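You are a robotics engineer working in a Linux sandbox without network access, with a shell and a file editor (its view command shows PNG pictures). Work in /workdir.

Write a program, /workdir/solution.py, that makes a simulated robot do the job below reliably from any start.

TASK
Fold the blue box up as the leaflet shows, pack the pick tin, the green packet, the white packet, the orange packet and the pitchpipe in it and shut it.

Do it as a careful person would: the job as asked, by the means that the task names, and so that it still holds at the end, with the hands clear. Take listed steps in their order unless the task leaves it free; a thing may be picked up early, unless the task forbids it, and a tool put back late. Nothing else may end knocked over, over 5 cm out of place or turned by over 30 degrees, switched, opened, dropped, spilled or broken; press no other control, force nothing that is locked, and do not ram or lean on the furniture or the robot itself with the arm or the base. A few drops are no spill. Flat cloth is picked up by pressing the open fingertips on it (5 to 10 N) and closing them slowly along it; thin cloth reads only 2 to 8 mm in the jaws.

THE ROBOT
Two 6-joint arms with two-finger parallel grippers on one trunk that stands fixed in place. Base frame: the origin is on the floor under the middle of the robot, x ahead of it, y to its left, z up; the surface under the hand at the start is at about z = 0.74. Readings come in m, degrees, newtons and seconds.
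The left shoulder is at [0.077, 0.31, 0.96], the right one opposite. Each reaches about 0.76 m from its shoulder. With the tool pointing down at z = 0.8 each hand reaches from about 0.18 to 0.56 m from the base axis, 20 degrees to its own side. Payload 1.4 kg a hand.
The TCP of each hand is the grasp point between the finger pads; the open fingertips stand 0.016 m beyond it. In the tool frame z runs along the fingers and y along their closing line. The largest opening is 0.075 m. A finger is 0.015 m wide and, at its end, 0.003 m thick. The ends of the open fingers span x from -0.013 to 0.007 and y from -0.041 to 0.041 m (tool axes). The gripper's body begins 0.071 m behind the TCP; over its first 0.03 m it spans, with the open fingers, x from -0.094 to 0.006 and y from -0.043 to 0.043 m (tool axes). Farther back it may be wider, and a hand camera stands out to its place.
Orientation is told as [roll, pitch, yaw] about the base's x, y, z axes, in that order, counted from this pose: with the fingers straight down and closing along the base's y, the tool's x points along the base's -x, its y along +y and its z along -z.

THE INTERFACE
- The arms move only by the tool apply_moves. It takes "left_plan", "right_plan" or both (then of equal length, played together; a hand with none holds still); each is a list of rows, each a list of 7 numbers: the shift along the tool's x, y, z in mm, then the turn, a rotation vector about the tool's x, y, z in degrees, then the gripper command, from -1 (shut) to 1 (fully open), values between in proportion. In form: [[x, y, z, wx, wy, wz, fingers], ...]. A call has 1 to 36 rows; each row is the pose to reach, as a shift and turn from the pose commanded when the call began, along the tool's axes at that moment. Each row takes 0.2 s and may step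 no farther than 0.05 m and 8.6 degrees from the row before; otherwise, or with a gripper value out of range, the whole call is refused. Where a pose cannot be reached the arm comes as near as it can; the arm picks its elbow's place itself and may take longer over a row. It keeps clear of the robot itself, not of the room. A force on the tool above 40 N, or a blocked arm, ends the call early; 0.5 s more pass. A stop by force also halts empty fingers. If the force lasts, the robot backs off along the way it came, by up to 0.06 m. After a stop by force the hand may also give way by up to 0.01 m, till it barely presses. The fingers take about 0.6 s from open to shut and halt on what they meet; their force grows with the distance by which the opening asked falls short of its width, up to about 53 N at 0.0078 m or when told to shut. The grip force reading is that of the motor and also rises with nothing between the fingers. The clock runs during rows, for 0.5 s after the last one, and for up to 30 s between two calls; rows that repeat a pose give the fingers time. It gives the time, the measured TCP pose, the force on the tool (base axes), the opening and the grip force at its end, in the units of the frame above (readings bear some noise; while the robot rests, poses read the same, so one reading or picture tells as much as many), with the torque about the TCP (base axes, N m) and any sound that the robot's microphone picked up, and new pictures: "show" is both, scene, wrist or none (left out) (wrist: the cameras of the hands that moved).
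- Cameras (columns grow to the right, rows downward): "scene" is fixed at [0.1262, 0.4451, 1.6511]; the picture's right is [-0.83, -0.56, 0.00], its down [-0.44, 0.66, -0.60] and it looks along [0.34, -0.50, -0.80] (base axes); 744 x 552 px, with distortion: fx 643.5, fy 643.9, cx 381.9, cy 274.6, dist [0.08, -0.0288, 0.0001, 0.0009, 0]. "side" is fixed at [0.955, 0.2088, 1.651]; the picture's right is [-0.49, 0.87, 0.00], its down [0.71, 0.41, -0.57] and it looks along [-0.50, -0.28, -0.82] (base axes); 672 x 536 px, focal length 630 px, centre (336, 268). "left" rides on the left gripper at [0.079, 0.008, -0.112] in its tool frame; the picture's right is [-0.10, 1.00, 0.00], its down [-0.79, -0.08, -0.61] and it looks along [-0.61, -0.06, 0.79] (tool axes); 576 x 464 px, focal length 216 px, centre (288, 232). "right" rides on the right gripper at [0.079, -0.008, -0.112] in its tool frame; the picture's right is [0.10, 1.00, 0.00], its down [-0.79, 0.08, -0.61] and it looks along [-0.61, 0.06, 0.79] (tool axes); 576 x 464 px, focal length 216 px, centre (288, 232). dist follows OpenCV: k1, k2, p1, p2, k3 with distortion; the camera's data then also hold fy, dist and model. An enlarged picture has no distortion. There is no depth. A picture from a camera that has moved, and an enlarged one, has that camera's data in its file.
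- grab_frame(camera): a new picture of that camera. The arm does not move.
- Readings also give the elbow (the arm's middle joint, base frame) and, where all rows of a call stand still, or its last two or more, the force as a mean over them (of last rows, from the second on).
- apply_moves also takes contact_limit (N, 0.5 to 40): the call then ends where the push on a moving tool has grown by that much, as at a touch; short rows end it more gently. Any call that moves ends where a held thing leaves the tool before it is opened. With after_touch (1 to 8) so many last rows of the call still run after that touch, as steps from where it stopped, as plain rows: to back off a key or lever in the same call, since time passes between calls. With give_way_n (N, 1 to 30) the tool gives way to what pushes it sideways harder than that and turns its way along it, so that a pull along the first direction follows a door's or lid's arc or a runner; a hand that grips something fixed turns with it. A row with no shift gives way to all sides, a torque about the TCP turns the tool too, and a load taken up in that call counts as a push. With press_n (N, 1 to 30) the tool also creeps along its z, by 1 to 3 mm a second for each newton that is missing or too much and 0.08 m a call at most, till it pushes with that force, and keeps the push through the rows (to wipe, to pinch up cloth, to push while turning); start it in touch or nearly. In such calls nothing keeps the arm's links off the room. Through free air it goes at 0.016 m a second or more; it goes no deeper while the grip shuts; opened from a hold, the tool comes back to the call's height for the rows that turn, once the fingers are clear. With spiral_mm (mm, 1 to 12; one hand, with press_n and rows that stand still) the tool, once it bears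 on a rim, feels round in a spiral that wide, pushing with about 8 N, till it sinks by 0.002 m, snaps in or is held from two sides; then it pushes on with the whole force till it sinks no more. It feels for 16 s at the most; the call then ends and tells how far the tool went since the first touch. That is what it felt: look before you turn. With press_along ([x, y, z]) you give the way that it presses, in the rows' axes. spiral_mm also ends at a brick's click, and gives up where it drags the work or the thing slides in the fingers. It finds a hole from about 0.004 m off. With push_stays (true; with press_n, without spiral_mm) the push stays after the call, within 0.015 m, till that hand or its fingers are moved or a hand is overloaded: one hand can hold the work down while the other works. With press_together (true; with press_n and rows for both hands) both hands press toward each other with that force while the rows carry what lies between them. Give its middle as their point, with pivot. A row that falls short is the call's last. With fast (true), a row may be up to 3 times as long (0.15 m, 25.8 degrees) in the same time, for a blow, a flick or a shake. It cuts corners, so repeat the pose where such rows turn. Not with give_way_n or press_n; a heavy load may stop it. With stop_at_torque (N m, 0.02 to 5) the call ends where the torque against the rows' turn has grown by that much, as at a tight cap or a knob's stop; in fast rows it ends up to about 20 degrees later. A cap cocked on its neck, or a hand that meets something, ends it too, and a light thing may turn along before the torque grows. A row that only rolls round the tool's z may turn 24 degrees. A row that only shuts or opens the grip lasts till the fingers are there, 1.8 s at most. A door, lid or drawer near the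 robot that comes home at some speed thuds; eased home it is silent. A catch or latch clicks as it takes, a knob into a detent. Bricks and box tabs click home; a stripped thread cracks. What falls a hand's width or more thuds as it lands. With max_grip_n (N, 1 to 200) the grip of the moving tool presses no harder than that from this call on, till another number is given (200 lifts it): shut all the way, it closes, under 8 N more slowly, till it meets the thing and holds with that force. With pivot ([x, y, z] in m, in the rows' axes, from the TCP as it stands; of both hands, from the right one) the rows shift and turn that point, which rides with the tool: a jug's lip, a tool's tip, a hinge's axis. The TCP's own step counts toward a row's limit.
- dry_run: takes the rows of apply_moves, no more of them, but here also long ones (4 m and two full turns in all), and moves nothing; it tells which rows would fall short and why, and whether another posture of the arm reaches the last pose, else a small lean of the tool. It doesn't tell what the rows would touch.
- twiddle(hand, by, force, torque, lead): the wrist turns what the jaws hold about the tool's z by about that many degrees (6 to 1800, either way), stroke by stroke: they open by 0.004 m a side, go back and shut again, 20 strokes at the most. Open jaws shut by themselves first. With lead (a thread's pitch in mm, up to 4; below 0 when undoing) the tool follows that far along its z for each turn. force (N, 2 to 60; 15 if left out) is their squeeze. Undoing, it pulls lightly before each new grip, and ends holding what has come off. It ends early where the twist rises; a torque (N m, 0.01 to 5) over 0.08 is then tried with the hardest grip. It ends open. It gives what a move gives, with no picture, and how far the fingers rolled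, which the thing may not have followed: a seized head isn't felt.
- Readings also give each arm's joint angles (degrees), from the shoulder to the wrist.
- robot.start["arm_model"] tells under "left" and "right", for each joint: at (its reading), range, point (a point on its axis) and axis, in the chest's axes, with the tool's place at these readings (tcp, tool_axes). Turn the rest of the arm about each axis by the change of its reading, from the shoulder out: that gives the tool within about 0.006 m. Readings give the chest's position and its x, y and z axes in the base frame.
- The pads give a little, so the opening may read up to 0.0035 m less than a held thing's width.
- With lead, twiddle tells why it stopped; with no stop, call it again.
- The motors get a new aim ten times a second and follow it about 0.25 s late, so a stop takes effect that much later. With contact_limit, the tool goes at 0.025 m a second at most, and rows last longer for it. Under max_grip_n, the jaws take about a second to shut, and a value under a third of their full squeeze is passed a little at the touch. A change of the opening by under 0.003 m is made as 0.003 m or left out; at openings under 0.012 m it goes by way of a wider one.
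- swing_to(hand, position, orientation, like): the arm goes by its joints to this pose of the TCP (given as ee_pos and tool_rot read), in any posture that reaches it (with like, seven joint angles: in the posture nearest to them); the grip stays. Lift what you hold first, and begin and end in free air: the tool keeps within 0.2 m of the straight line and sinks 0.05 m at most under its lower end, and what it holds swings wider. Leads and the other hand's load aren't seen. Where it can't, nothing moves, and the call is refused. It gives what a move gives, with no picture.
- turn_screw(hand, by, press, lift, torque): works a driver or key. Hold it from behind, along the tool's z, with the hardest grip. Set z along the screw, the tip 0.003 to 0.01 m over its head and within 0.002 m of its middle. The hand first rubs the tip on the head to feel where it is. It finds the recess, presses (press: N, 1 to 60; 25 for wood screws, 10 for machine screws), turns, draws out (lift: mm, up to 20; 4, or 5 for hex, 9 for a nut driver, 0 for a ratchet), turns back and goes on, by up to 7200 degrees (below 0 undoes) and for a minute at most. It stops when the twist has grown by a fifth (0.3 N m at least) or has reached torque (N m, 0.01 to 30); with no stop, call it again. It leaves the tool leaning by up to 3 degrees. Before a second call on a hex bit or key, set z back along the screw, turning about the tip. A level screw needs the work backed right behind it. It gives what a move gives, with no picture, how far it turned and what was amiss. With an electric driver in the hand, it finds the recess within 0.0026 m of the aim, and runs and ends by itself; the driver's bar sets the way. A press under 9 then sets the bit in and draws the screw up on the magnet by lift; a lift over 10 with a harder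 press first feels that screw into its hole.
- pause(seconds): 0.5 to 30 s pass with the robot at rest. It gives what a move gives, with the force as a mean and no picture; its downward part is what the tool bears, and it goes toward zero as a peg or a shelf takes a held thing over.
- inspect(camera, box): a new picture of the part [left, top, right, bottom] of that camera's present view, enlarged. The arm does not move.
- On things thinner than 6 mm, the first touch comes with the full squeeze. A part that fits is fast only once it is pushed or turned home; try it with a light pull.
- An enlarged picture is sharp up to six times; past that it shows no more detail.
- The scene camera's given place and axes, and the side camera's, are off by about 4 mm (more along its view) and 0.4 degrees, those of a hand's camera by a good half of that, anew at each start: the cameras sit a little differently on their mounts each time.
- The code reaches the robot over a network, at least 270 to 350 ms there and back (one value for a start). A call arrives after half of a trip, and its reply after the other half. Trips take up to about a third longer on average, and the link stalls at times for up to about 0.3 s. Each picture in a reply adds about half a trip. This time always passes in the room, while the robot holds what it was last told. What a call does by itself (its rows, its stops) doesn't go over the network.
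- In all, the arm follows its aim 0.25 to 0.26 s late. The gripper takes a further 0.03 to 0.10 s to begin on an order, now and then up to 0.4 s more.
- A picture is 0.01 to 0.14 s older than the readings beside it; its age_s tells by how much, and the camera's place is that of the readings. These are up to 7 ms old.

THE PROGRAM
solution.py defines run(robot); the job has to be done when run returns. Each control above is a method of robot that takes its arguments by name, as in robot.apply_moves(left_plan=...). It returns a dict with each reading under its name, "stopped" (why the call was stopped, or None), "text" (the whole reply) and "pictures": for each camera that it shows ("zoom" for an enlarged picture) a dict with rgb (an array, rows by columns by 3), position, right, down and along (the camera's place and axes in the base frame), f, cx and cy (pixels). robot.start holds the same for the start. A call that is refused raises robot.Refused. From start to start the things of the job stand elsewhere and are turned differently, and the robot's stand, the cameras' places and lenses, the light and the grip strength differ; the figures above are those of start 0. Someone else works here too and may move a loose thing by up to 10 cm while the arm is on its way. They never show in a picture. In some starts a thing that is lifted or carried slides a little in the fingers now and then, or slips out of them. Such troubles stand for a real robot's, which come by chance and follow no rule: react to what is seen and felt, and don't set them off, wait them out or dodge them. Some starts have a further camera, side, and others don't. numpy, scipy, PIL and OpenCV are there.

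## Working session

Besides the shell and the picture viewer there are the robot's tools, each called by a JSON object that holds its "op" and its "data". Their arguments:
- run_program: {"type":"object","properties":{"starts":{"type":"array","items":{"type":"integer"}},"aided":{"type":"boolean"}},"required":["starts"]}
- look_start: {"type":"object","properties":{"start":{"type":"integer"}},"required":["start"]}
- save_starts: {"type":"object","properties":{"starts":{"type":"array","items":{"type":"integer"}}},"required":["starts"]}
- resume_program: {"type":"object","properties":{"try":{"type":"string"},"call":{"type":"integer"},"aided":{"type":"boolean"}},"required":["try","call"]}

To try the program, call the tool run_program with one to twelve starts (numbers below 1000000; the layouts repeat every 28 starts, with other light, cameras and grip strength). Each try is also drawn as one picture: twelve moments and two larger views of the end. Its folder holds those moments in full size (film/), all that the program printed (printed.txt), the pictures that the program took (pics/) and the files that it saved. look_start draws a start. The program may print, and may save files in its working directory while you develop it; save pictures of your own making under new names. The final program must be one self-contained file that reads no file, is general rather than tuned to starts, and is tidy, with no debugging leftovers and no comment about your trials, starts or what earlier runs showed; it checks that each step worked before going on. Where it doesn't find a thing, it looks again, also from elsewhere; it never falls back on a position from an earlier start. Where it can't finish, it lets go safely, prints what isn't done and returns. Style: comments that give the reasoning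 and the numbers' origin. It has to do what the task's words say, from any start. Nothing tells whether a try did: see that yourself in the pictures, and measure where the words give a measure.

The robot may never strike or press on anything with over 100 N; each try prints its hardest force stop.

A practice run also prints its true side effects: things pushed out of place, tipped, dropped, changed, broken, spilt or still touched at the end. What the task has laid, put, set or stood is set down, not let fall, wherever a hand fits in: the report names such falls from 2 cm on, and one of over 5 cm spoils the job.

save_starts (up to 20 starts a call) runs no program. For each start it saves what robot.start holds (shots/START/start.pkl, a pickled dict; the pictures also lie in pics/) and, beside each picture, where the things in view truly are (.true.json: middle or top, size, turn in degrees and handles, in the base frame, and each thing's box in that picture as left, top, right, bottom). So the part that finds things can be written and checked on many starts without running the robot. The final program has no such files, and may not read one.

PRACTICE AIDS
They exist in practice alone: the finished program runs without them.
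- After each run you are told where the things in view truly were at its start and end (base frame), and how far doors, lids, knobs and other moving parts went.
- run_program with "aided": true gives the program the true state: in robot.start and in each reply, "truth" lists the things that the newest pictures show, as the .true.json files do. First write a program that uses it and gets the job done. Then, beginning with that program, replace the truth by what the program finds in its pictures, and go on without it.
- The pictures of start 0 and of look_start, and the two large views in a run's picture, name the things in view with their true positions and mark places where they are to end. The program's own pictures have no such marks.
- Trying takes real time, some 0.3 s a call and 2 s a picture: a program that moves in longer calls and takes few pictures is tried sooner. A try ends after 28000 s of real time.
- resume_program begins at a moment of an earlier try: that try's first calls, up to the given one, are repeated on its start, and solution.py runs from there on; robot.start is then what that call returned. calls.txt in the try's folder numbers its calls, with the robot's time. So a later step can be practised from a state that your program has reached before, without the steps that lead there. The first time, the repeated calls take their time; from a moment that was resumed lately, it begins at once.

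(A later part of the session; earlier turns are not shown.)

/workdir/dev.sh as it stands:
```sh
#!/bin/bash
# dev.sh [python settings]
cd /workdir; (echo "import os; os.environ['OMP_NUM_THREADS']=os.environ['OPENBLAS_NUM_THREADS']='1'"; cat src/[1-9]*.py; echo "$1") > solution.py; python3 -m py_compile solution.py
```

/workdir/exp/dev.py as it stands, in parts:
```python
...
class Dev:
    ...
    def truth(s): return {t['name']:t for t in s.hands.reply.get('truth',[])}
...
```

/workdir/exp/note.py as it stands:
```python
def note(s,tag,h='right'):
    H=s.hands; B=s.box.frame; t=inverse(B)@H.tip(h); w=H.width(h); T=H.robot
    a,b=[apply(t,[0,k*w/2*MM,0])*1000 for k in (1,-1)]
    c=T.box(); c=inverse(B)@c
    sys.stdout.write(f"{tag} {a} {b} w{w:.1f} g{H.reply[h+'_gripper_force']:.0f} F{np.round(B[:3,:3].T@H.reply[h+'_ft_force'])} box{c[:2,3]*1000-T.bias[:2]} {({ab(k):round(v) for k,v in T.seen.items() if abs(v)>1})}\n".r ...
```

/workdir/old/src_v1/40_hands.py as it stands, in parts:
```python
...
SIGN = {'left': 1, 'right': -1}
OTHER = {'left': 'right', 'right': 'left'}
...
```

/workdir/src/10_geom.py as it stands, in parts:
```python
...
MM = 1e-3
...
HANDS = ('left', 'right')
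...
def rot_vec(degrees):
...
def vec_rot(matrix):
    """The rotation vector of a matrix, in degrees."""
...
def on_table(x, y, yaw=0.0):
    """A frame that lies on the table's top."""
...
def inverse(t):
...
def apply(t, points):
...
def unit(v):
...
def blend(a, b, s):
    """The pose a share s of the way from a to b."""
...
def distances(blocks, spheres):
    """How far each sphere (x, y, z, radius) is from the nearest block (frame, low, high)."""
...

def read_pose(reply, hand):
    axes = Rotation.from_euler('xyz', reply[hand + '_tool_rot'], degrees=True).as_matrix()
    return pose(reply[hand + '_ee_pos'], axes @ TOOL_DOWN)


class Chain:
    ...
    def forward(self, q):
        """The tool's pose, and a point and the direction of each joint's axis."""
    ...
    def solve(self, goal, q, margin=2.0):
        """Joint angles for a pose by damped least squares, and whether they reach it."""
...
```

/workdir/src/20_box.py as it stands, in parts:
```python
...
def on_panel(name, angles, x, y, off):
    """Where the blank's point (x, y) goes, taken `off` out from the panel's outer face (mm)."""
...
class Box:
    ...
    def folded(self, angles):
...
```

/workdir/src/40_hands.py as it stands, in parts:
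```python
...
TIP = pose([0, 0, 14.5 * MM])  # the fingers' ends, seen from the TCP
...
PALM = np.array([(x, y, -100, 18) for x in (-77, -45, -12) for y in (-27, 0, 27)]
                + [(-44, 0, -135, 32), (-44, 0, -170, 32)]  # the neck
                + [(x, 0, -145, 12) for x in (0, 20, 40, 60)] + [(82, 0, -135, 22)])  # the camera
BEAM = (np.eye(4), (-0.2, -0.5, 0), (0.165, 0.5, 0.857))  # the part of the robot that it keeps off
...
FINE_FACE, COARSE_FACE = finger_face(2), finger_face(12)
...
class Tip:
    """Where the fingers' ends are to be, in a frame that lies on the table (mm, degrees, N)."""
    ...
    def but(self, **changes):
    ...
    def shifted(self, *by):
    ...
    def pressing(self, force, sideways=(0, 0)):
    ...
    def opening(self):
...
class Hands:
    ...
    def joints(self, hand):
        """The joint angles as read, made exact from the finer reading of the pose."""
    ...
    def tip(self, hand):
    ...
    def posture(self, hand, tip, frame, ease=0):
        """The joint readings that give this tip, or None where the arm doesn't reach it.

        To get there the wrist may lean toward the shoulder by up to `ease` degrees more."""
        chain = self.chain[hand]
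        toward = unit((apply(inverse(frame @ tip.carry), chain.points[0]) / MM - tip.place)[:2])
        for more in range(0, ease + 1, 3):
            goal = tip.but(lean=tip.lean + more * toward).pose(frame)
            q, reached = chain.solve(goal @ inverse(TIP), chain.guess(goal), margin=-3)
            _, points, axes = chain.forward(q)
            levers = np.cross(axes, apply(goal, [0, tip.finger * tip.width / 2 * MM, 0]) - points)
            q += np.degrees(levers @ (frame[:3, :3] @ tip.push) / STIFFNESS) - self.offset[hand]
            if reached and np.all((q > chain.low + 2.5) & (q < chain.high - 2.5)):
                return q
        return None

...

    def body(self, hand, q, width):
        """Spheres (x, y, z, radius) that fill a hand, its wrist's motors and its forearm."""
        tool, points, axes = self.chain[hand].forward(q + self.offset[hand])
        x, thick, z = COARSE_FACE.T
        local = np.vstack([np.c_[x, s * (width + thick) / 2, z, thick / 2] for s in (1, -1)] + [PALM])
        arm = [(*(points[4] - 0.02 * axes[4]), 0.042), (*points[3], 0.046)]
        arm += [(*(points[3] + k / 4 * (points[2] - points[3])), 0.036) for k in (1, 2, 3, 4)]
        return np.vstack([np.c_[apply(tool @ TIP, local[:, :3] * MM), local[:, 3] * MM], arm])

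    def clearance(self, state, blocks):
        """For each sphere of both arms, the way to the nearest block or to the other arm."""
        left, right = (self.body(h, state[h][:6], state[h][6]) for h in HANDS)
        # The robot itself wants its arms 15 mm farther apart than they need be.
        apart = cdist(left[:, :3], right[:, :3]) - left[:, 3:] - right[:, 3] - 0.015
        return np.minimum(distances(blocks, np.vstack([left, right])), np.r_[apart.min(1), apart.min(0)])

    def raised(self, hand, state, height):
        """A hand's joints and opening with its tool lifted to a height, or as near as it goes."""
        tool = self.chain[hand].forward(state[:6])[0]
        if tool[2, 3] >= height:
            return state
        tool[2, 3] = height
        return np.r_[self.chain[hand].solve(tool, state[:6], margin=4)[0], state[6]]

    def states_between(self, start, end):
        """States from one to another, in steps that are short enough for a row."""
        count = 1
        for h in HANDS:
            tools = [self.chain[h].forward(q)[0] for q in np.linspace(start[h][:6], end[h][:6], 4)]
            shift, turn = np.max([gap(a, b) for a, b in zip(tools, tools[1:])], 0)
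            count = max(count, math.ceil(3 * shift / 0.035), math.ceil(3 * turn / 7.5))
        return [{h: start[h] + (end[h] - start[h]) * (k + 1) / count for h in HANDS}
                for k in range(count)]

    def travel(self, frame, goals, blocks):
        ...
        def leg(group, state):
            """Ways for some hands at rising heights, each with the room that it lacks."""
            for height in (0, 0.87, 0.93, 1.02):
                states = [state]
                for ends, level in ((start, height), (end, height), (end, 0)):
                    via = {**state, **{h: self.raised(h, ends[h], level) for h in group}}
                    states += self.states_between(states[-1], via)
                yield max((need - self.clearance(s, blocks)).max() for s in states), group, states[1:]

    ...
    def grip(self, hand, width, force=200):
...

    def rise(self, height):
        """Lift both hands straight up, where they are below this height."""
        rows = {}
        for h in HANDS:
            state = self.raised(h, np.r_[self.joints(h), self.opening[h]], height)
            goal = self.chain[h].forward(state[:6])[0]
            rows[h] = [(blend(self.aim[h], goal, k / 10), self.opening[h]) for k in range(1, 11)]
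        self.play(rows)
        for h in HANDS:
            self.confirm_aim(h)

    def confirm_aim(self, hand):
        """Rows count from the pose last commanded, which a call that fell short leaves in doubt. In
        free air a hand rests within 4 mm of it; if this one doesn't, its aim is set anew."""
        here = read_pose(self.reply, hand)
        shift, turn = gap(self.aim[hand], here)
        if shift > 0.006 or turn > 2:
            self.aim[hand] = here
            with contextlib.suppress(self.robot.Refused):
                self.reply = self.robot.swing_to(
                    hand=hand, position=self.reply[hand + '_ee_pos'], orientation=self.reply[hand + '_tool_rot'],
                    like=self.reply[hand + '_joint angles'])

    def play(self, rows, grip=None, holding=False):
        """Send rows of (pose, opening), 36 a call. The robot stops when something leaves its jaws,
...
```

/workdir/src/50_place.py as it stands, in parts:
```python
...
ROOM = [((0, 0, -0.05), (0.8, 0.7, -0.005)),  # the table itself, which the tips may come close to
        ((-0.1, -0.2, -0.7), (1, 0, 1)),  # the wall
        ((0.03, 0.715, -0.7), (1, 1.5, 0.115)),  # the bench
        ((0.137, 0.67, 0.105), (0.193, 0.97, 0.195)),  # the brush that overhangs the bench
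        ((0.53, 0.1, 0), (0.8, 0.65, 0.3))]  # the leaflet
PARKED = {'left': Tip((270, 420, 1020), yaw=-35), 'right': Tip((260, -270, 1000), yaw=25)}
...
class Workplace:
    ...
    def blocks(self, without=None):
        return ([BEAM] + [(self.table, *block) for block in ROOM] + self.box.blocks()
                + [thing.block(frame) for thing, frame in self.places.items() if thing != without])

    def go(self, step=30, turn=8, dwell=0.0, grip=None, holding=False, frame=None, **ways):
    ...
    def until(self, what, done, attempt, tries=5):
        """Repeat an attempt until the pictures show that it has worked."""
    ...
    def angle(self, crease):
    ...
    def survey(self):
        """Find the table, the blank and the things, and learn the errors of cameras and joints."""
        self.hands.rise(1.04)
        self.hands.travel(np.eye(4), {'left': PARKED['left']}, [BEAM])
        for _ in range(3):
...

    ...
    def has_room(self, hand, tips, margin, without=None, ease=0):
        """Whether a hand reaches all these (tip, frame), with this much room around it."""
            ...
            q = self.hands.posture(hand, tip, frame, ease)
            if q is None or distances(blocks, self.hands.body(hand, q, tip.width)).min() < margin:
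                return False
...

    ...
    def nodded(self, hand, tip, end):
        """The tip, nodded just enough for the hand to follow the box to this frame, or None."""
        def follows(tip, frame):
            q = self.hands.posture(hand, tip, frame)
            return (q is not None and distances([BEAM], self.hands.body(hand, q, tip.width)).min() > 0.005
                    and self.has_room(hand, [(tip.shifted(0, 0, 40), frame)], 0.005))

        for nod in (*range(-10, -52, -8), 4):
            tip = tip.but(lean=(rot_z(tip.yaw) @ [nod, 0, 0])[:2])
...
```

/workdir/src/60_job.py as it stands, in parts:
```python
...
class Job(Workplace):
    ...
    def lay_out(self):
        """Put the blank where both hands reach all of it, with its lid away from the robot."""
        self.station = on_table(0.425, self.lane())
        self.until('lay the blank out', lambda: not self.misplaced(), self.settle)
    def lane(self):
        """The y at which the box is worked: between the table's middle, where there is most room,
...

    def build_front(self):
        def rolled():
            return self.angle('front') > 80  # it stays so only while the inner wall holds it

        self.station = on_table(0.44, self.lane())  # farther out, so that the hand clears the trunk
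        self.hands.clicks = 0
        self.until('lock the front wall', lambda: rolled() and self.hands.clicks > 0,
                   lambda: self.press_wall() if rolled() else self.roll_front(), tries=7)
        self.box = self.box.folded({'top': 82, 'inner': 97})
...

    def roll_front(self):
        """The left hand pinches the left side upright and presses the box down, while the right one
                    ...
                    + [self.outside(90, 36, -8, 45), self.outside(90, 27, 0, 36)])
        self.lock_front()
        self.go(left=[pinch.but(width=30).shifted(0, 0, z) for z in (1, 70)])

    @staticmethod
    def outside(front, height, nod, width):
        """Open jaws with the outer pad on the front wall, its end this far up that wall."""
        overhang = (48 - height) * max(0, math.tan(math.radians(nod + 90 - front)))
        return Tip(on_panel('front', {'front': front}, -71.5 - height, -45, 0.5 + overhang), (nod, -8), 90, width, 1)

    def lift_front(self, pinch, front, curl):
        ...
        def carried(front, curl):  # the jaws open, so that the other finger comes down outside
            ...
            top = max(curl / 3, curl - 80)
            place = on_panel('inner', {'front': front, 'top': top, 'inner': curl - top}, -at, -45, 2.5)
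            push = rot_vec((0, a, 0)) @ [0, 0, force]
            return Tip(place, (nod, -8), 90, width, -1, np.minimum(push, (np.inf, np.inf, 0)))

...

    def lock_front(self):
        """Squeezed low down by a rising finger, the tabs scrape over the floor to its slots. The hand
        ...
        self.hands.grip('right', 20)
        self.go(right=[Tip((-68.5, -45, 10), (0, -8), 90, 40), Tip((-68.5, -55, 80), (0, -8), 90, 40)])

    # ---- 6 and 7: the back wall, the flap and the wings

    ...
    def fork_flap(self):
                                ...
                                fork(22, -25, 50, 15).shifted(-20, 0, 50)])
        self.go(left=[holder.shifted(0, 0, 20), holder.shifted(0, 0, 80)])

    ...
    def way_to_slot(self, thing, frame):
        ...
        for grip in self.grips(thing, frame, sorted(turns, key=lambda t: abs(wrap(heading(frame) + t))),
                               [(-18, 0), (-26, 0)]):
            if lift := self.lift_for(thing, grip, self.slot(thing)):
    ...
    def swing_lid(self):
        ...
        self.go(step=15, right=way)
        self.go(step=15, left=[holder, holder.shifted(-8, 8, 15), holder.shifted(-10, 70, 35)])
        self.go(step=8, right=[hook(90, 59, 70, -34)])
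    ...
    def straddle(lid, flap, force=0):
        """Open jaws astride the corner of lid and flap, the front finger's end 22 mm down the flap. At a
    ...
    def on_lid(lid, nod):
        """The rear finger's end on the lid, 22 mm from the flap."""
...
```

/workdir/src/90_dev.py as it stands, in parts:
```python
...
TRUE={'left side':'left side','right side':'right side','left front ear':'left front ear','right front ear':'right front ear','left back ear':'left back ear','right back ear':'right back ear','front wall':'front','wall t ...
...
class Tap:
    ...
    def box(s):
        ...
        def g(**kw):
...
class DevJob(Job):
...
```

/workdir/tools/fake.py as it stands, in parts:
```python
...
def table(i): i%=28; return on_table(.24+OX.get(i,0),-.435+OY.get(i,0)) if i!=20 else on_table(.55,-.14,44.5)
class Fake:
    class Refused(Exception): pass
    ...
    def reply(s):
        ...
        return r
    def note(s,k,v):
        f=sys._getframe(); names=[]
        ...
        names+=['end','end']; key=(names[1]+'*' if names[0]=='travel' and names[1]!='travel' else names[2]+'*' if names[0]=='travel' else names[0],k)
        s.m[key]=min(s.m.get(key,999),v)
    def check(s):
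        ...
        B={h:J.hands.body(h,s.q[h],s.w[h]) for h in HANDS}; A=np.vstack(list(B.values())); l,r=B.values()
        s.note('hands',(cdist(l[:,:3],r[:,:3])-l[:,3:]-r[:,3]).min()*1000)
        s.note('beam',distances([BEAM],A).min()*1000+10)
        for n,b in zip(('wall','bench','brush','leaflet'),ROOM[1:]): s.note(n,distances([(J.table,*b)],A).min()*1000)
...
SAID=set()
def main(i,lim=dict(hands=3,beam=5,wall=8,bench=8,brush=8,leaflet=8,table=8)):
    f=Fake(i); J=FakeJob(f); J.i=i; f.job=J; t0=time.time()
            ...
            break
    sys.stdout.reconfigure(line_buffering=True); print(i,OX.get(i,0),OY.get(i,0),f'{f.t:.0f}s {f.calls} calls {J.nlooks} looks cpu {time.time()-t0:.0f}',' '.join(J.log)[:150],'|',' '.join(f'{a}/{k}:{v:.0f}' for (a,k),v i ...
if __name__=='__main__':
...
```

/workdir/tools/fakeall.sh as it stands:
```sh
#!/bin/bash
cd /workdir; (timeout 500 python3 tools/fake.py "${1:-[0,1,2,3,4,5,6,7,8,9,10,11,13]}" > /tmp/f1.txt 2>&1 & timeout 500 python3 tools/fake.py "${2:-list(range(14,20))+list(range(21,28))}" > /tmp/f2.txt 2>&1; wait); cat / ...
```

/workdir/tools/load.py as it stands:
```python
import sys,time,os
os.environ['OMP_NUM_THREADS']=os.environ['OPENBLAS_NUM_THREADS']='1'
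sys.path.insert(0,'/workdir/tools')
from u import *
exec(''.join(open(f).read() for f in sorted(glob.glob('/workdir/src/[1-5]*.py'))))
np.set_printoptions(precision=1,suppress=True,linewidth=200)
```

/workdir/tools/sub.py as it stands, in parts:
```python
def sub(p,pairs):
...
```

```bash
cd /workdir; python3 - <<'P'
import sys; sys.path.insert(0,'tools'); from sub import sub
sub('40_hands.py',[
(("    def body(self, hand, q, width):","    def raised(self"),'''    def body(self, hand, q, width):
        """Spheres (x, y, z, radius) that fill a hand, its wrist's motors and its forearm."""
        tool, points, axes = self.chain[hand].forward(q)
        x, thick, z = COARSE_FACE.T
        local = np.vstack([np.c_[x, s * (width + thick) / 2, z, thick / 2] for s in (1, -1)] + [PALM])
        arm = [(*(points[4] + along * axes[4]), 0.032) for along in (-0.03, 0.03)] + [(*points[3], 0.046)]
        arm += [(*(points[3] + k / 4 * (points[2] - points[3])), 0.036) for k in (1, 2, 3, 4)]
        return np.vstack([np.c_[apply(tool @ TIP, local[:, :3] * MM), local[:, 3] * MM], arm])

    def clearance(self, state, blocks):
        """For each sphere of one arm or both (joint readings and opening), the way to what is nearest.

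        The robot keeps off itself by its readings, and wants its arms 18 mm apart (asked by dry_run)."""
        read = [self.body(h, s[:6], s[6]) for h, s in state.items()]
        true = [self.body(h, s[:6] + self.offset[h], s[6]) for h, s in state.items()]
        room = np.minimum(distances([BEAM], np.vstack(read)), distances(blocks or [BEAM], np.vstack(true)))
        if len(state) == 1:
            return room
        apart = np.minimum(between(*read) - 0.018, between(*true))
        return np.minimum(room, np.r_[apart.min(1), apart.min(0)])

'''),
(("    def rise(self, height):","    def confirm_aim"),'''    def rise(self, height):
        """Lift both hands straight up to a height; one by one where they are in each other's way."""
        for group in (HANDS, ['left'], ['right'], ['left']):
            rows = {}
            for h in group:
                state = self.raised(h, np.r_[self.joints(h), self.opening[h]], height)
                goal = self.chain[h].forward(state[:6])[0]
                rows[h] = [(blend(self.aim[h], goal, k / 10), self.opening[h]) for k in range(1, 11)]
            with contextlib.suppress(Trouble):
                self.play(rows)
                if group is HANDS:
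                    break
        for h in HANDS:
            self.confirm_aim(h)

''')])
sub('10_geom.py',[("def read_pose(",'''def between(these, those):
    """The gaps between two sets of spheres."""
    return cdist(these[:, :3], those[:, :3]) - these[:, 3:] - those[:, 3]


def read_pose(''')])
sub('50_place.py',[("return ([BEAM] + [(self.table, *block) for block in ROOM] + self.box.blocks()","return ([(self.table, *block) for block in ROOM] + self.box.blocks()"),
("{'left': PARKED['left']}, [BEAM])","{'left': PARKED['left']}, [])"),
("distances(blocks, self.hands.body(hand, q, tip.width)).min() < margin","self.hands.clearance({hand: np.r_[q, tip.width]}, blocks).min() < margin"),
("distances([BEAM], self.hands.body(hand, q, tip.width)).min() > 0.005","self.hands.clearance({hand: np.r_[q, tip.width]}, []).min() > 0.005"),
])
P
sed -i "s/s.note('hands',(cdist(l\[:,:3\],r\[:,:3\])-l\[:,3:\]-r\[:,3\]).min()\*1000)/s.note('hands',between(l,r).min()*1000-15)/; s/s.note('beam',distances(\[BEAM\],A).min()\*1000+10)/s.note('beam',distances([BEAM],A).min()*1000)/; s/lim=dict(hands=3,beam=5/lim=dict(hands=25,beam=15/" tools/fake.py; cat tools/sub.py; sed -i 's/cut -c1-230/cut -c1-420/' tools/fakeall.sh; tools/fakeall.sh '[0,1,2]' '[7,4,22]'
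```

```text
def sub(p,pairs):
    p='/workdir/src/'+p; s=open(p).read()
    for a,b in pairs:
        if isinstance(a,tuple):
            i=s.index(a[0]); j=s.index(a[1],i) if a[1] else len(s); s=s[:i]+b+s[j:]
        else:
            assert s.count(a)==1,(p,a,s.count(a)); s=s.replace(a,b)
    open(p,'w').write(s)
Could not fold the left wing (there is no free way for the hands); looking again.
0 0 0 566s 208 5 T12 ^57 ^15 gr:171 ^57 ^15 wh:102 ^57 ^57 ^57 | tour*/hands:22 sweep*/hands:-24 turn_ear/hands:19 turn_ear/beam:9 roll_front/hands:4 lift_front/hands:2 lock_front/hands:-1 roll_tray*/hands:12 fork_flap*/hands:13 fork_flap/hands:25 rise/hands:-24 carry/beam:13 swing_lid/hands:10 tuck_flap/hands:8 tuck_flap/beam:14
1 -0.05 -0.05 572s 209 4 T8 ^15 wh:85 ^26 pi:141 ^57 ^57 ^57 ^57 ^57 | reach_for_box*/hands:19 bear/hands:19 bear/beam:1 carry/beam:13 drag/hands:22 drag/beam:4 prise*/hands:25 sweep*/hands:-28 turn_ear/hands:20 turn_ear/beam:11 roll_front/hands:6 lift_front/hands:5 lock_front/hands:-4 roll_tray*/hands:13 fork_flap*/hands:24 fork_flap/hands:20 rise/hands:-26 swing_lid*/hands:21 swing_lid/hands:10 tuck_flap/hands:8 tu
2 0.05 -0.05 633s 238 6 T8 ^15 pi:126 ^15 gr:45 ^15 wh:40 ^15 pi:100 ^57 ^57 ^15 wh:261 ^57 ^57 ^57 | carry/brush:-1 sweep*/hands:-34 sweep/brush:7 turn_ear/hands:20 turn_ear/beam:11 roll_front/hands:6 lift_front/hands:4 lock_front/hands:-5 roll_tray*/hands:11 fork_flap*/hands:7 fork_flap/hands:16 rise/hands:-34 sweep/ease left:-6 swing_lid/hands:10 tuck_flap/hands:8
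Could not fold the left wing (there is no free way for the hands); looking again.
7 0 -0.1 640s 241 8 T12 ^15 pi:80 ^26 gr:200 ^15 wh:72 ^57 ^57 ^15 wh:100 ^57 ^15 or:161 ^57 ^57 | carry*/brush:6 carry/hands:12 carry/beam:13 carry/bench:6 carry/brush:3 sweep*/hands:-13 sweep/brush:4 turn_ear/hands:18 turn_ear/beam:11 roll_front/hands:10 lift_front/hands:7 lock_front/hands:-6 roll_tray*/hands:15 fork_flap*/hands:8 fork_flap/hands:14 rise/hands:-5 sweep/ease left:-6 swing_lid/hands:10 tuck_flap*/han
4 0 0 549s 201 4 T12 ^15 pi:100 ^57 ^57 ^57 ^57 ^57 | tour*/hands:16 reach_for_box*/hands:24 bear/hands:25 drag/hands:24 sweep*/hands:-24 turn_ear/hands:23 turn_ear/beam:11 roll_front/hands:3 lift_front/hands:2 lock_front/hands:-2 roll_tray*/hands:8 fork_flap*/hands:13 fork_flap/hands:25 rise/hands:-24 carry/beam:10 swing_lid/hands:10 tuck_flap/hands:8 tuck_flap/beam:14
22 0 0 565s 211 5 T12 ^57 ^15 gr:224 ^57 ^57 ^26 or:301 ^57 ^57 | sweep*/hands:-24 turn_ear/hands:23 turn_ear/beam:11 roll_front/hands:3 lift_front/hands:2 lock_front/hands:-2 roll_tray*/hands:8 fork_flap*/hands:13 fork_flap/hands:25 rise/hands:-24 carry/beam:13 swing_lid/hands:10 tuck_flap/hands:8 tuck_flap/beam:14
```

```bash
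cd /workdir; python3 - <<'P'
s=open('tools/fake.py').read()
s=s.replace("s.note('hands',between(l,r).min()*1000-15)","g=between(l,r); i,j=np.unravel_index(g.argmin(),g.shape); s.note('hands',g.min()*1000-15,NAMES[i]+'-'+NAMES[j]+str([np.round(apply(inverse(J.box.frame),s.T[h][:3,3])*1000).astype(int).tolist() for h in HANDS]).replace(' ',''))")
s=s.replace("def note(s,k,v):","def note(s,k,v,why=''):").replace("s.m[key]=min(s.m.get(key,999),v)","s.why[key]=why if v<s.m.get(key,999) else s.why[key]; s.m[key]=min(s.m.get(key,999),v)").replace("s.m={};","s.m={}; s.why=collections.defaultdict(str);")
s=s.replace("f'{a}/{k}:{v:.0f}'","f'{a}/{k}:{v:.0f}'+(f.why[a,k] if os.environ.get('WHY') else '')")
s=s.replace("class Fake:","NAMES=['fin']*2*len(COARSE_FACE)+['palm']*9+['neck']*2+['stalk']*4+['cam','m5a','m5b','m4','fa1','fa2','fa3','elb']\nclass Fake:")
open('tools/fake.py','w').write(s)
P
WHY=1 python3 tools/fake.py '[4]' | sed 's/.*|//' | tr ' ' '\n'
```

```text
Could
not
fold
the
left
wing
(there
is
no
free
way
for
the
hands);
looking
again.

tour*/hands:16m5b-m5a[[-150,79,89],[-110,-145,89]]
reach_for_box*/hands:24m5b-m5a[[-98,111,74],[-95,-108,74]]
bear/hands:25m5b-m5a[[-98,111,66],[-95,-108,66]]
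drag/hands:24m5b-m5a[[-114,135,17],[-140,-83,16]]
sweep*/hands:-24m5b-fa2[[-29,20,200],[218,-38,189]]
turn_ear/hands:23m5b-m4[[-56,49,25],[-43,-57,-4]]
turn_ear/beam:11
roll_front/hands:3m4-m5a[[3,87,18],[-69,-57,94]]
lift_front/hands:2m4-m5a[[-3,93,6],[-70,-47,34]]
lock_front/hands:-2m5b-m5a[[-3,93,6],[-61,-47,21]]
roll_tray*/hands:8m5a-m5a[[7,84,156],[-65,-55,157]]
fork_flap*/hands:13m5b-fa1[[-12,50,142],[208,-37,165]]
fork_flap/hands:25m5b-fa1[[-29,20,97],[221,-37,138]]
rise/hands:-24m5b-fa2[[-29,20,200],[221,-37,200]]
carry/beam:10
swing_lid/hands:10palm-fin[[-74,64,60],[-57,-34,139]]
tuck_flap/hands:8cam-fin[[82,-11,22],[-62,-20,69]]
tuck_flap/beam:14
```

```bash
cd /workdir; python3 - <<'P'
import sys; sys.path.insert(0,'tools'); from sub import sub
sub('40_hands.py',[
(("        To get there the wrist may lean toward","            goal = tip.but(lean"),'''        For that the wrist may lean by up to `ease` degrees more: toward the shoulder where the
        place is far, and away from it where the hand's camera would meet the trunk."""
        chain = self.chain[hand]
        toward = unit((apply(inverse(frame @ tip.carry), chain.points[0]) / MM - tip.place)[:2])
        for more in sorted(range(-min(ease, 15), ease + 1, 3), key=abs):
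'''),
("            if reached and np.all((q > chain.low + 2.5) & (q < chain.high - 2.5)):\n","""            if (reached and np.all((q > chain.low + 2.5) & (q < chain.high - 2.5))
                    and distances([BEAM], self.body(hand, q, tip.width)).min() > 0.003):
"""),
(("    def raised(self","    def states_between"),'''    def raised(self, hand, state, height, aside=0.0):
        """A hand's joints and opening with its tool lifted to a height and moved toward its own
        side, or as near to that as it goes."""
        tool = self.chain[hand].forward(state[:6])[0]
        tool[:3, 3] += 0, SIGN[hand] * aside, max(0, height - tool[2, 3])
        return np.r_[self.chain[hand].solve(tool, state[:6], margin=4)[0], state[6]]

'''),
(("            for height in (0, 0.87, 0.93, 1.02):","                yield max("),'''            for height, aside in ((0, 0), (0.87, 0), (0.93, 0), (0.85, 0.1), (1.02, 0), (0.93, 0.12)):
                states = [state]
                for ends, *detour in ((start, height, aside), (end, height, aside), (end, 0, 0)):
                    via = {**state, **{h: self.raised(h, ends[h], *detour) for h in group}}
                    states += self.states_between(states[-1], via)
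'''),
("        count = 1\n        for h in HANDS:\n            tools","        count = 0\n        for h in HANDS:\n            tools"),
("math.ceil(3 * shift / 0.035), math.ceil(3 * turn / 7.5))","math.ceil(3 * shift / 0.035 - 0.01), math.ceil(3 * turn / 7.5 - 0.01))"),
(("    def rise(self, height):","            with contextlib.suppress(Trouble):\n                self.play(rows)"),'''    def rise(self, height):
        """Lift the hands straight up to a height. The one that is higher stays so by up to 60 mm,
        as its arm may pass over the other hand. If they still meet, they go one by one."""
        lead = {h: np.clip(self.aim[h][2, 3] - self.aim[OTHER[h]][2, 3], 0, 0.06) for h in HANDS}
        for group in (HANDS, ['left'], ['right'], ['left']):
            rows = {}
            for h in group:
                state = self.raised(h, np.r_[self.joints(h), self.opening[h]], height + lead[h])
                goal = self.chain[h].forward(state[:6])[0]
                rows[h] = [(blend(self.aim[h], goal, k / 10), self.opening[h]) for k in range(1, 11)]
'''),
("                states = [state]\n","                states = [state, state]\n"),
])
sub('50_place.py',[(("        def follows(tip, frame):","        for nod in (*range"),'''        def follows(tip, frame):
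            return (self.hands.posture(hand, tip.shifted(*frame[0, :2] * -5, 0), frame) is not None
                    and self.has_room(hand, [(tip.shifted(0, 0, 40), frame)], 0.005))

''')])
sub('60_job.py',[
("self.station = on_table(0.425, self.lane())","self.station = on_table(0.435, self.lane())"),
("        self.station = on_table(0.44, self.lane())  # farther out, so that the hand clears the trunk\n",""),
("-71.5 - height, -45, 0.5 + overhang), (nod, -8), 90, width, 1)","-71.5 - height, -50, 0.5 + overhang), (nod, -18), 90, width, 1)"),
("'inner': curl - top}, -at, -45, 2.5)","'inner': curl - top}, -at, -50, 2.5)"),
("            return Tip(place, (nod, -8), 90, width, -1,","            return Tip(place, (nod, max(-18, 15 - a / 5)), 90, width, -1,"),
("[Tip((-68.5, -45, 10), (0, -8), 90, 40), Tip((-68.5, -55, 80), (0, -8), 90, 40)]","[Tip((-68.5, -50, 10), (0, -18), 90, 40), Tip((-68.5, -70, 80), (0, -18), 90, 40)]"),
("self.go(left=[holder.shifted(0, 0, 20), holder.shifted(0, 0, 80)])","self.go(left=[holder.shifted(0, 0, 20), holder.shifted(0, 0, 60), holder.shifted(0, 60, 75)])"),
("[holder, holder.shifted(-8, 8, 15), holder.shifted(-10, 70, 35)]","[holder, holder.shifted(-5, 12, 8), holder.shifted(-10, 70, 25)]"),
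("[(-18, 0), (-26, 0)]","[(-18, 0), (-26, 0), (-9, 0)]"),
])
P
WHY=1 tools/fakeall.sh '[4,1]' '[7,2]' | tr ' ' '\n' | grep -a "/\|^[0-9]*s$\|Could\|FAIL" | tr '\n' ' '
```

```text
540s tour*/hands:16m5b-m5a[[-150,79,89],[-110,-145,89]] drag/hands:24m5b-m5a[[-122,136,17],[-150,-83,16]] sweep*/hands:20m5b-m4[[0,77,123],[213,-40,132]] turn_ear/hands:23m5b-m4[[-56,49,25],[-44,-57,-5]] carry/beam:10 swing_lid/hands:10palm-fin[[-74,64,60],[-57,-34,139]] tuck_flap/hands:8cam-fin[[82,-11,22],[-62,-20,69]] tuck_flap/beam:14 561s reach_for_box*/hands:20m5b-neck[[-96,108,74],[-95,-109,74]] bear/hands:12m5b-neck[[-94,110,10],[-94,-107,17]] bear/beam:4 carry/beam:13 drag/hands:22m5b-neck[[-203,10,10],[-169,-204,17]] drag/beam:3 prise*/hands:15m5b-m4[[-87,99,155],[-95,-109,89]] turn_ear/hands:21m5b-m4[[-56,49,25],[-44,-57,-4]] fork_flap*/hands:24m5b-neck[[16,106,137],[208,-37, 625s carry*/brush:6 carry/hands:12m5b-fin[[-25,1,95],[-78,-142,274]] carry/beam:13 carry/bench:6 carry/brush:3 sweep/brush:4 turn_ear/hands:19m5b-m4[[-56,49,25],[-44,-56,-3]] turn_ear/ease fork_flap*/brush:6 fork_flap/hands:24m4-fa2[[-29,20,77],[221,-37,138]] sweep/ease swing_lid/hands:10palm-fin[[-74,64,60], 620s carry/brush:-1 sweep/brush:7 turn_ear/hands:21m5b-m4[[-56,49,25],[-44,-57,-4]] lock_front/hands:25m5b-m5a[[-3,93,4],[-62,-54,20]] fork_flap*/hands:24m4-fa2[[-29,20,97],[208,-37,165]] fork_flap/hands:25m4-fa2[[-29,20,77],[220,-37,138]] sweep/ease swing_lid/hands:10palm-fin[[-74,64,60],[-57,-34,139]] tuck_flap/ 
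```

```bash
cd /workdir; python3 - <<'P'
import sys; sys.path.insert(0,'tools'); from sub import sub
sub('50_place.py',[("tip.shifted(*frame[0, :2] * -5, 0), frame)","tip, frame)")])
P
cat > exp/x7.py <<'P'
def ang(s,tag):
    T=s.hands.robot; A={TRUE[k[9:]]:t['now'] for k,t in T.truth.items() if k[9:] in TRUE and 'now' in t}; f,t,i=A['front'],A['top'],A['inner']
    p=on_panel('inner',A,-173.7,47,-1.5); H=s.hands
    sys.stdout.write(f"{tag} f{f:.1f} t{t:.1f} i{i:.1f} tab({p[0]:.1f},{p[2]:.1f}) s{A['left side']:.0f},{A['right side']:.0f} e{A['left front ear']:.0f},{A['right front ear']:.0f} w{H.width('right'):.1f} g{H.reply['right_gripper_force']:.0f} {'CLICK' if 'click' in H.reply['text'] else ''}\n")
def pre(s):
    def lock():
        s.go(step=6, right=[s.outside(90, 18, 0, 22), s.outside(90, 6, 4, 28)]); ang(s,'low'); raise KeyError
    s.lock_front=lock
    try: s.roll_front()
    except KeyError: pass
def exp(s):
    for height, width in ((6, 24), (7, 20), (9, 16)):
        s.go(step=6, dwell=0.4, right=[s.outside(90, height, 4, width)]); ang(s,width)
    astride = s.outside(90, 11, 4, 12.5).but(squeeze=True)
    for g in (6,10,14,18,22,14,8,4,2,1):
        s.go(dwell=1.0, grip=g, right=[astride]); ang(s,f'g{g}')
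    s.hands.grip('right', 13); ang(s,'13')
    s.hands.grip('right', 20); ang(s,'20')
DevJob.pre=pre; DevJob.exp=exp; DevJob.steps=lambda s:[s.pre]*5+[s.exp]*5; STOP='exp'
P
./dev.sh "$(cat exp/x7.py)"
```

```text
(no output)
```

{"op": "resume_program", "data": {"try": "081_start1", "call": 207, "aided": true}}

```text
start 1: the program ran to its end; ended at 400 s after 29 calls; force stops 0; side effects: spares box is still touched; spares box inner is still touched; spares box left side is still touched; picture: runs/083_start1/film.png
truly, at the start (base frame, m): blue box middle [0.332, -0.197, 0.741], turned -80.0 degrees; pick tin middle [0.269, 0.066, 0.748], turned 121.0 degrees; blue box inside top [0.334, -0.197, 0.743], turned -80.0 degrees; green packet middle [0.493, 0.144, 0.749], turned -139.0 degrees; white packet middle [0.403, 0.044, 0.748], turned -158.0 degrees; orange packet middle [0.582, -0.375, 0.75], turned -44.0 degrees; pitchpipe middle [0.342, -0.407, 0.748], turned 11.0 degrees; hand brush middle [0.355, 0.335, 0.889], turned -88.0 degrees; blue box right side middle [0.351, -0.306, 0.741], turned to 0.0 degrees (shut 90.0, open 0.0); blue box front wall middle [0.238, -0.214, 0.741], turned to -0.0 degrees (shut 90.0, open 0.0); blue box right front ear middle [0.255, -0.322, 0.741], turned to -0.0 degrees (shut 90.0, open 0.0); blue box wall top middle [0.212, -0.218, 0.741], turned to -0.0 degrees (shut 90.0, open 0.0); blue box inner wall middle [0.186, -0.223, 0.741], turned to -0.0 degrees (shut 90.0, open 0.0); blue box back wall middle [0.426, -0.181, 0.741], turned to -0.0 degrees (shut 90.0, open 0.0); blue box right back ear middle [0.444, -0.289, 0.741], turned to 0.0 degrees (shut 90.0, open 0.0); sponge middle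 [0.352, 0.625, 0.866]
truly, at the end (base frame, m): blue box middle [0.426, -0.112, 0.742], turned -90.0 degrees; pick tin middle [0.269, 0.066, 0.748], turned 121.0 degrees; blue box inside top [0.427, -0.112, 0.744], turned -90.0 degrees; green packet middle [0.493, 0.144, 0.749], turned -139.0 degrees; white packet middle [0.36, 0.105, 0.748], turned -155.0 degrees; orange packet middle [0.582, -0.375, 0.75], turned -44.0 degrees; pitchpipe middle [0.342, -0.407, 0.748], turned 11.0 degrees; blue box right front ear middle [0.357, -0.169, 0.767], turned to 89.5 degrees (shut 90.0, open 0.0); blue box left side middle [0.426, -0.025, 0.765], turned to 89.6 degrees (shut 90.0, open 0.0); blue box inner wall middle [0.364, -0.111, 0.769], turned to 101.3 degrees (shut 90.0, open 0.0); blue box front wall middle [0.354, -0.111, 0.766], turned to 89.0 degrees (shut 90.0, open 0.0); blue box wall top middle [0.357, -0.111, 0.791], turned to 68.1 degrees (shut 90.0, open 0.0); blue box left back ear middle [0.493, -0.052, 0.765], turned to 91.9 degrees (shut 90.0, open 0.0); blue box right side middle [0.425, -0.199, 0.767], turned to 88.2 degrees (shut 90.0, open 0.0); blue box left front ear middle [0.358, -0.054, 0.765], turned to 89.6 degrees (shut 90.0, open 0.0); blue box back wall middle [0.521, -0.112, 0.742], turned to 0.3 degrees (shut 90.0, open 0.0)
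truly, parts that move: blue box right side turns from 90 (shut) to 0 (open) degrees: 0 at the start, -0.1 to 146.8 on the way, 88.2 at the end; blue box front wall turns from 90 (shut) to 0 (open) degrees: -0 at the start, -0 to 90.5 on the way, 89 at the end; blue box right front ear turns from 90 (shut) to 0 (open) degrees: -0 at the start, -27.9 to 157.2 on the way, 89.5 at the end; blue box wall top turns from 90 (shut) to 0 (open) degrees: -0 at the start, -0 to 91 on the way, 68.1 at the end; blue box inner wall turns from 90 (shut) to 0 (open) degrees: -0 at the start, -0 to 111.6 on the way, 101.3 at the end; blue box back wall turns from 90 (shut) to 0 (open) degrees: -0 at the start, -0.1 to 2.9 on the way, 0.3 at the end; blue box right back ear turns from 90 (shut) to 0 (open) degrees: 0 at the start, -27.9 to 160.6 on the way, 91.2 at the end; blue box left front ear turns from 90 (shut) to 0 (open) degrees: -0 at the start, -29.5 to 162.7 on the way, 89.6 at the end
low f89.4 t91.0 i67.0 tab(-46.7,3.9) s89,89 e91,90 w28.2 g0 
24 f89.1 t78.6 i87.9 tab(-53.7,3.1) s89,88 e90,90 w21.8 g2 
20 f89.8 t74.6 i94.3 tab(-55.7,2.9) s89,88 e90,91 w19.2 g4 
16 f90.2 t69.7 i104.0 tab(-59.9,2.8) s90,88 e91,91 w15.0 g6 
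g6 f90.1 t69.7 i104.1 tab(-60.0,2.8) s90,88 e91,91 w15.0 g5 
g10 f90.5 t68.6 i111.4 tab(-65.3,2.6) s90,88 e90,90 w9.6 g11 
g14 f90.5 t68.6 i111.4 tab(-65.3,2.6) s90,88 e90,90 w9.6 g10 
g18 f90.5 t68.4 i111.6 tab(-65.3,2.6) s90,88 e90,90 w9.0 g35 
g22 f90.5 t68.4 i111.6 tab(-65.3,2.6) s90,88 e90,90 w9.0 g35 
g14 f90.5 t68.4 i111.6 tab(-65.3,2.6) s90,88 e90,90 w9.0 g34 
g8 f90.5 t68.4 i111.6 tab(-65.3,2.6) s90,88 e90,90 w9.0 g35 
g4 f90.5 t68.4 i111.6 tab(-65.3,2.6) s90,88 e90,90 w9.0 g35 
g2 f90.5 t68.4 i111.6 tab(-65.3,2.6) s90,88 e90,90 w9.0 g34 
g1 f90.5 t68.4 i111.6 tab(-65.3,2.6) s90,88 e90,90 w9.0 g34 
13 f89.7 t68.4 i107.7 tab(-62.0,2.8) s90,88 e90,90 w13.1 g1 
20 f89.0 t68.1 i101.3 tab(-56.4,3.8) s90,88 e90,90 w20.5 g0 
done
```

```bash
cd /workdir; grep -a END runs/083_start1/log.txt; python3 - <<'P'
s=open('exp/x7.py').read()
i=s.index('def exp(s)'); j=s.index('DevJob.pre')
s=s[:i]+'''def exp(s):
    s.go(step=6, dwell=0.4, right=[s.outside(90, height, 4, width) for height, width in ((6, 24), (7, 20), (9, 16))]); ang(s,16)
    astride = s.outside(90, 11, 4, 12.5).but(squeeze=True)
    s.go(dwell=1.2, grip=12, right=[astride]); ang(s,'g12')
    pinch=Tip((5, 86.5, 3), (-8, 0),width=30); top=Tip((-66.5, 47, 50), (6, 30))
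    s.go(left=[pinch.shifted(0,0,1),pinch.shifted(0,0,65),top.shifted(20,20,25),top.shifted(0,0,9)]); ang(s,'over')
    for F in (5,10,15,20,25):
        s.go(step=8,dwell=0.6,left=[top.pressing(F)]); ang(s,f'F{F}'); note(s,'',h='left') if F==25 else 0
    s.hands.grip('right', 20); ang(s,'open')
    s.go(dwell=1.6,left=[top.pressing(20)],right=[Tip((-68.5, -50, 10), (0, -18), 90, 40), Tip((-68.5, -70, 80), (0, -18), 90, 40)]); ang(s,'off')
    s.go(left=[top.shifted(0,0,8),top.shifted(0,20,50)]); ang(s,'free')
    # margins of close pairs by the robot's own check
    H=s.hands; B=on_table(.35,-.09,-5)
    def row(h,t,B):
        d=inverse(H.aim[h])@H.chain[h].forward(H.posture(h,t,B))[0]; return [*(d[:3,3]/MM).tolist(),*vec_rot(d[:3,:3]).tolist(),t.width*2/75-1]
    def hook(back, lid, flap, nod):
        slope = max(back + lid + flap, 90 - nod)
        end = on_panel('flap', {'back': back, 'lid': lid, 'flap': flap}, 289.9, -30, 0)
        return Tip(end + rot_vec((0, -slope, 0)) @ [-22, 0, -4], (nod, -18), 90)
    stop=Tip((86, 0, 0), (-9, 30), -4, 55, 1)
    for tag,L,R,B in (('swing',Tip((-68, 55, 51), (-33, 40), -80),hook(90,52,68,-32),B),('tuck',stop,s.straddle(79,106),B),('tuck2',stop,s.on_lid(82,-28),B),('lock',pinch,astride,s.box.frame),('top',top,astride,s.box.frame)):
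        r=H.robot.dry_run(left_plan=[row('left',L.shifted(0,60,40),B)]+[row('left',L.shifted(0,20-2*k,0),B) for k in range(34)],right_plan=[row('right',R,B)]*35)
        m=re.search(r'\\(row (\\d+): ([^;]*)',r['text']); sys.stdout.write(f"{tag} {2*(int(m[1])-2)-20 if m else '>46'} {m and m[2]}\\n")
'''+s[j:]
open('exp/x7.py','w').write(s)
P
./dev.sh "$(cat exp/note.py exp/x7.py)"
```

```text
>> END pre call 220 t=368 real=57 cpu=1
>> END exp call 236 t=400 real=127 cpu=2
```

{"op": "resume_program", "data": {"try": "083_start1", "call": 220, "aided": true}}

```text
start 1: the program ran to its end; ended at 396 s after 17 calls; force stops 0; side effects: none; picture: runs/084_start1/film.png
truly, at the start (base frame, m): blue box middle [0.332, -0.197, 0.741], turned -80.0 degrees; pick tin middle [0.269, 0.066, 0.748], turned 121.0 degrees; blue box inside top [0.334, -0.197, 0.743], turned -80.0 degrees; green packet middle [0.493, 0.144, 0.749], turned -139.0 degrees; white packet middle [0.403, 0.044, 0.748], turned -158.0 degrees; orange packet middle [0.582, -0.375, 0.75], turned -44.0 degrees; pitchpipe middle [0.342, -0.407, 0.748], turned 11.0 degrees; hand brush middle [0.355, 0.335, 0.889], turned -88.0 degrees; blue box right side middle [0.351, -0.306, 0.741], turned to 0.0 degrees (shut 90.0, open 0.0); blue box front wall middle [0.238, -0.214, 0.741], turned to -0.0 degrees (shut 90.0, open 0.0); blue box right front ear middle [0.255, -0.322, 0.741], turned to -0.0 degrees (shut 90.0, open 0.0); blue box wall top middle [0.212, -0.218, 0.741], turned to -0.0 degrees (shut 90.0, open 0.0); blue box inner wall middle [0.186, -0.223, 0.741], turned to -0.0 degrees (shut 90.0, open 0.0); blue box back wall middle [0.426, -0.181, 0.741], turned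 to -0.0 degrees (shut 90.0, open 0.0); blue box right back ear middle [0.444, -0.289, 0.741], turned to 0.0 degrees (shut 90.0, open 0.0); sponge middle [0.352, 0.625, 0.866]
truly, at the end (base frame, m): blue box middle [0.425, -0.113, 0.742], turned -91.0 degrees; pick tin middle [0.269, 0.066, 0.748], turned 121.0 degrees; blue box inside top [0.427, -0.113, 0.743], turned -91.0 degrees; green packet middle [0.493, 0.144, 0.749], turned -139.0 degrees; white packet middle [0.36, 0.105, 0.748], turned -155.0 degrees; orange packet middle [0.582, -0.375, 0.75], turned -44.0 degrees; pitchpipe middle [0.342, -0.407, 0.748], turned 11.0 degrees; blue box right front ear middle [0.356, -0.17, 0.765], turned to 89.6 degrees (shut 90.0, open 0.0); blue box wall top middle [0.357, -0.112, 0.789], turned to 89.9 degrees (shut 90.0, open 0.0); blue box left front ear middle [0.358, -0.055, 0.765], turned to 89.6 degrees (shut 90.0, open 0.0); blue box right side middle [0.424, -0.2, 0.765], turned to 89.3 degrees (shut 90.0, open 0.0); blue box front wall middle [0.354, -0.112, 0.765], turned to 89.4 degrees (shut 90.0, open 0.0); blue box inner wall middle [0.361, -0.112, 0.765], turned to 89.3 degrees (shut 90.0, open 0.0); blue box left side middle [0.426, -0.026, 0.765], turned to 89.3 degrees (shut 90.0, open 0.0); blue box right back ear middle [0.492, -0.174, 0.765], turned to 91.0 degrees (shut 90.0, open 0.0); blue box left back ear middle [0.493, -0.053, 0.765], turned to 91.9 degrees (shut 90.0, open 0.0)
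truly, parts that move: blue box right side turns from 90 (shut) to 0 (open) degrees: 0 at the start, 0 to 89.3 on the way, 89.3 at the end; blue box front wall turns from 90 (shut) to 0 (open) degrees: -0 at the start, -0 to 90.5 on the way, 89.4 at the end; blue box right front ear turns from 90 (shut) to 0 (open) degrees: -0 at the start, -0 to 90.4 on the way, 89.6 at the end; blue box wall top turns from 90 (shut) to 0 (open) degrees: -0 at the start, -0 to 91 on the way, 89.9 at the end; blue box inner wall turns from 90 (shut) to 0 (open) degrees: -0 at the start, -0 to 111.5 on the way, 89.3 at the end; blue box back wall turns from 90 (shut) to 0 (open) degrees: -0 at the start, -0 to 2.9 on the way, 0.2 at the end; blue box right back ear turns from 90 (shut) to 0 (open) degrees: 0 at the start, 0 to 91.3 on the way, 91 at the end; blue box left side turns from 90 (shut) to 0 (open) degrees: 84.4 at the start, 84.4 to 89.8 on the way, 89.3 at the end
16 f89.5 t70.0 i105.3 tab(-61.2,2.7) s89,89 e90,90 w15.7 g0 
g12 f90.5 t68.5 i111.5 tab(-65.3,2.6) s89,88 e90,90 w9.3 g16 
over f90.5 t68.5 i111.5 tab(-65.3,2.6) s89,88 e90,90 w9.3 g15 
F5 f90.5 t68.7 i111.3 tab(-65.2,2.6) s89,88 e90,90 w9.3 g14 
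F10 f90.5 t69.1 i110.9 tab(-65.2,2.5) s89,88 e90,90 w9.3 g15 
F15 f90.5 t70.2 i109.8 tab(-65.2,2.4) s89,88 e90,90 w9.3 g15 
F20 f90.5 t77.0 i103.3 tab(-65.2,1.7) s89,89 e90,90 w9.3 g16 
F25 f90.5 t79.6 i100.9 tab(-65.3,1.4) s89,89 e90,90 w9.3 g15 CLICK
 [-71.4 51.1 44.6] [-71.4 51.1 44.6] w0.0 g45 F[3. 2. 27.] box[-0.4 -1.9] {'ls': 89, 'lbe': 92, 'lfe': 89, 'rs': 89, 'rbe': 91, 'rfe': 89, 'inner': 101, 'top': 80, 'front': 89}
open f90.4 t89.5 i89.6 tab(-64.0,0.2) s89,89 e90,90 w20.5 g0 
off f90.4 t89.8 i89.3 tab(-64.0,0.2) s89,89 e90,90 w40.0 g0 
free f89.4 t89.9 i89.3 tab(-64.1,0.3) s89,89 e90,90 w40.0 g0 
swing 42 the arm would meet the other arm
tuck >46 None
tuck2 >46 None
lock 44 the arm would meet the other arm
top >46 None
done
```

```bash
cd /workdir; python3 - <<'P'
import sys; sys.path.insert(0,'tools'); from sub import sub
sub('60_job.py',[
(("    def build_front(self):","    def roll_front(self):"),'''    def build_front(self):
        """The front wall stays up only while the inner wall holds it, and the tabs click home."""
        self.hands.clicks = 0
        self.until('lock the front wall', lambda: self.angle('front') > 80 and self.hands.clicks > 0,
                   self.roll_front)
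        self.box = self.box.folded({'top': 90, 'inner': 90})

'''),
("""        self.lock_front()
        self.go(left=[pinch.but(width=30).shifted(0, 0, z) for z in (1, 70)])
""","""        self.lock_front(pinch)
"""),
(("    def lock_front(self):","    # ---- 6 and 7"),'''    def lock_front(self, pinch):
        """Squeezed low down by a rising finger, the tabs scrape over the floor to its slots; the hand
        leans inward, or its pads would squash the wall's top. The left hand then presses that top's
        inner edge, which takes the tabs home at 20 to 25 N if the squeeze is a light one."""
        self.go(step=6, right=[self.outside(90, 18, 0, 22), self.outside(90, 6, 4, 28)])
        self.go(step=2, right=[self.outside(90, height, 4, width) for height, width in ((6, 24), (7, 20), (9, 16))])
        astride = self.outside(90, 11, 4, 12.5).but(squeeze=True)
        for force in (12, 24):
            self.go(dwell=1.2, grip=force, right=[astride])
            if self.hands.width('right') < 10.5:  # three layers of card
                break
        free, top = pinch.but(width=30), Tip((-66, 47, 50), (6, 30))
        self.go(left=[free.shifted(0, 0, 1), free.shifted(0, 0, 65), top.shifted(20, 20, 25), top.shifted(0, 0, 9)])
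        self.go(step=4, dwell=1.2, left=[top, top.pressing(25)])
        self.hands.grip('right', 20)
        astride = Tip((-68.5, -50, 10), (0, -18), 90, 40)
        self.go(dwell=1, right=[astride, astride.shifted(0, -20, 70)])
        self.go(left=[top.shifted(0, 0, 8), top.shifted(0, 40, 45)])

''')])
P
grep -an "refound\|LOOK\|moved" runs/081_start0/log.txt | sed -n '/refound/,$p' | head -8 | cut -c1-150; ls runs/081_start0/look1[78]*; cat tools/ov.py
```

```text
125:>> refound 39 orang:(17,-37)23
126:181 LOOK turn_ear:1620 3p 0.3s 695/651 e(-1,-2)-0.1 s(-2,3)3
127:>> Could not fold the left front ear in (something has been moved); looking again.
131:>> refound 36 orang:(1,-5)-1
132:187 LOOK until:1120 3p 0.4s 693/664 e(-1,-1)-0.1 s(-2,3)3
134:>> refound 36 orang:(17,-37)17
135:191 LOOK turn_ear:1620 3p 0.3s 700/663 e(-1,-2)-0.1 s(-2,3)3
136:>> Could not fold the left front ear in (something has been moved); looking again.
runs/081_start0/look177.pkl
runs/081_start0/look181.pkl
runs/081_start0/look187.pkl
exec(open('/workdir/tools/dumps.py').read())
ims=[]; R=float(os.environ.get('R',1)); S=int(os.environ.get('S',400))
for n in sys.argv[2:]:
    d,W,views=load(f'/workdir/runs/{sys.argv[1]}/look{n}.pkl'); row=[]
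    c=apply(W.box.frame,eval(os.environ.get('C','[0.06,0,0.01]')))
    for v in views[-4:]:
        k=2; im=overlay(v,W.box,k) if not os.environ.get('RAW') else cv2.resize(v.rgb[:,:,::-1],None,fx=k,fy=k,interpolation=cv2.INTER_CUBIC); x,y=v.project(c)*k; r=(150 if v.joints is None else 230)*k*R; h=S/2
        M=np.float32([[h/r,0,h-x*h/r],[0,h/r,h-y*h/r]]); row.append(cv2.warpAffine(np.ascontiguousarray(im),M,(S,S),flags=cv2.INTER_AREA))
    ims.append(row)
m=max(map(len,ims)); cv2.imwrite('/workdir/v/a.png',np.vstack([np.hstack(r+[np.zeros((S,S,3),np.uint8)]*(m-len(r))) for r in ims]))
```

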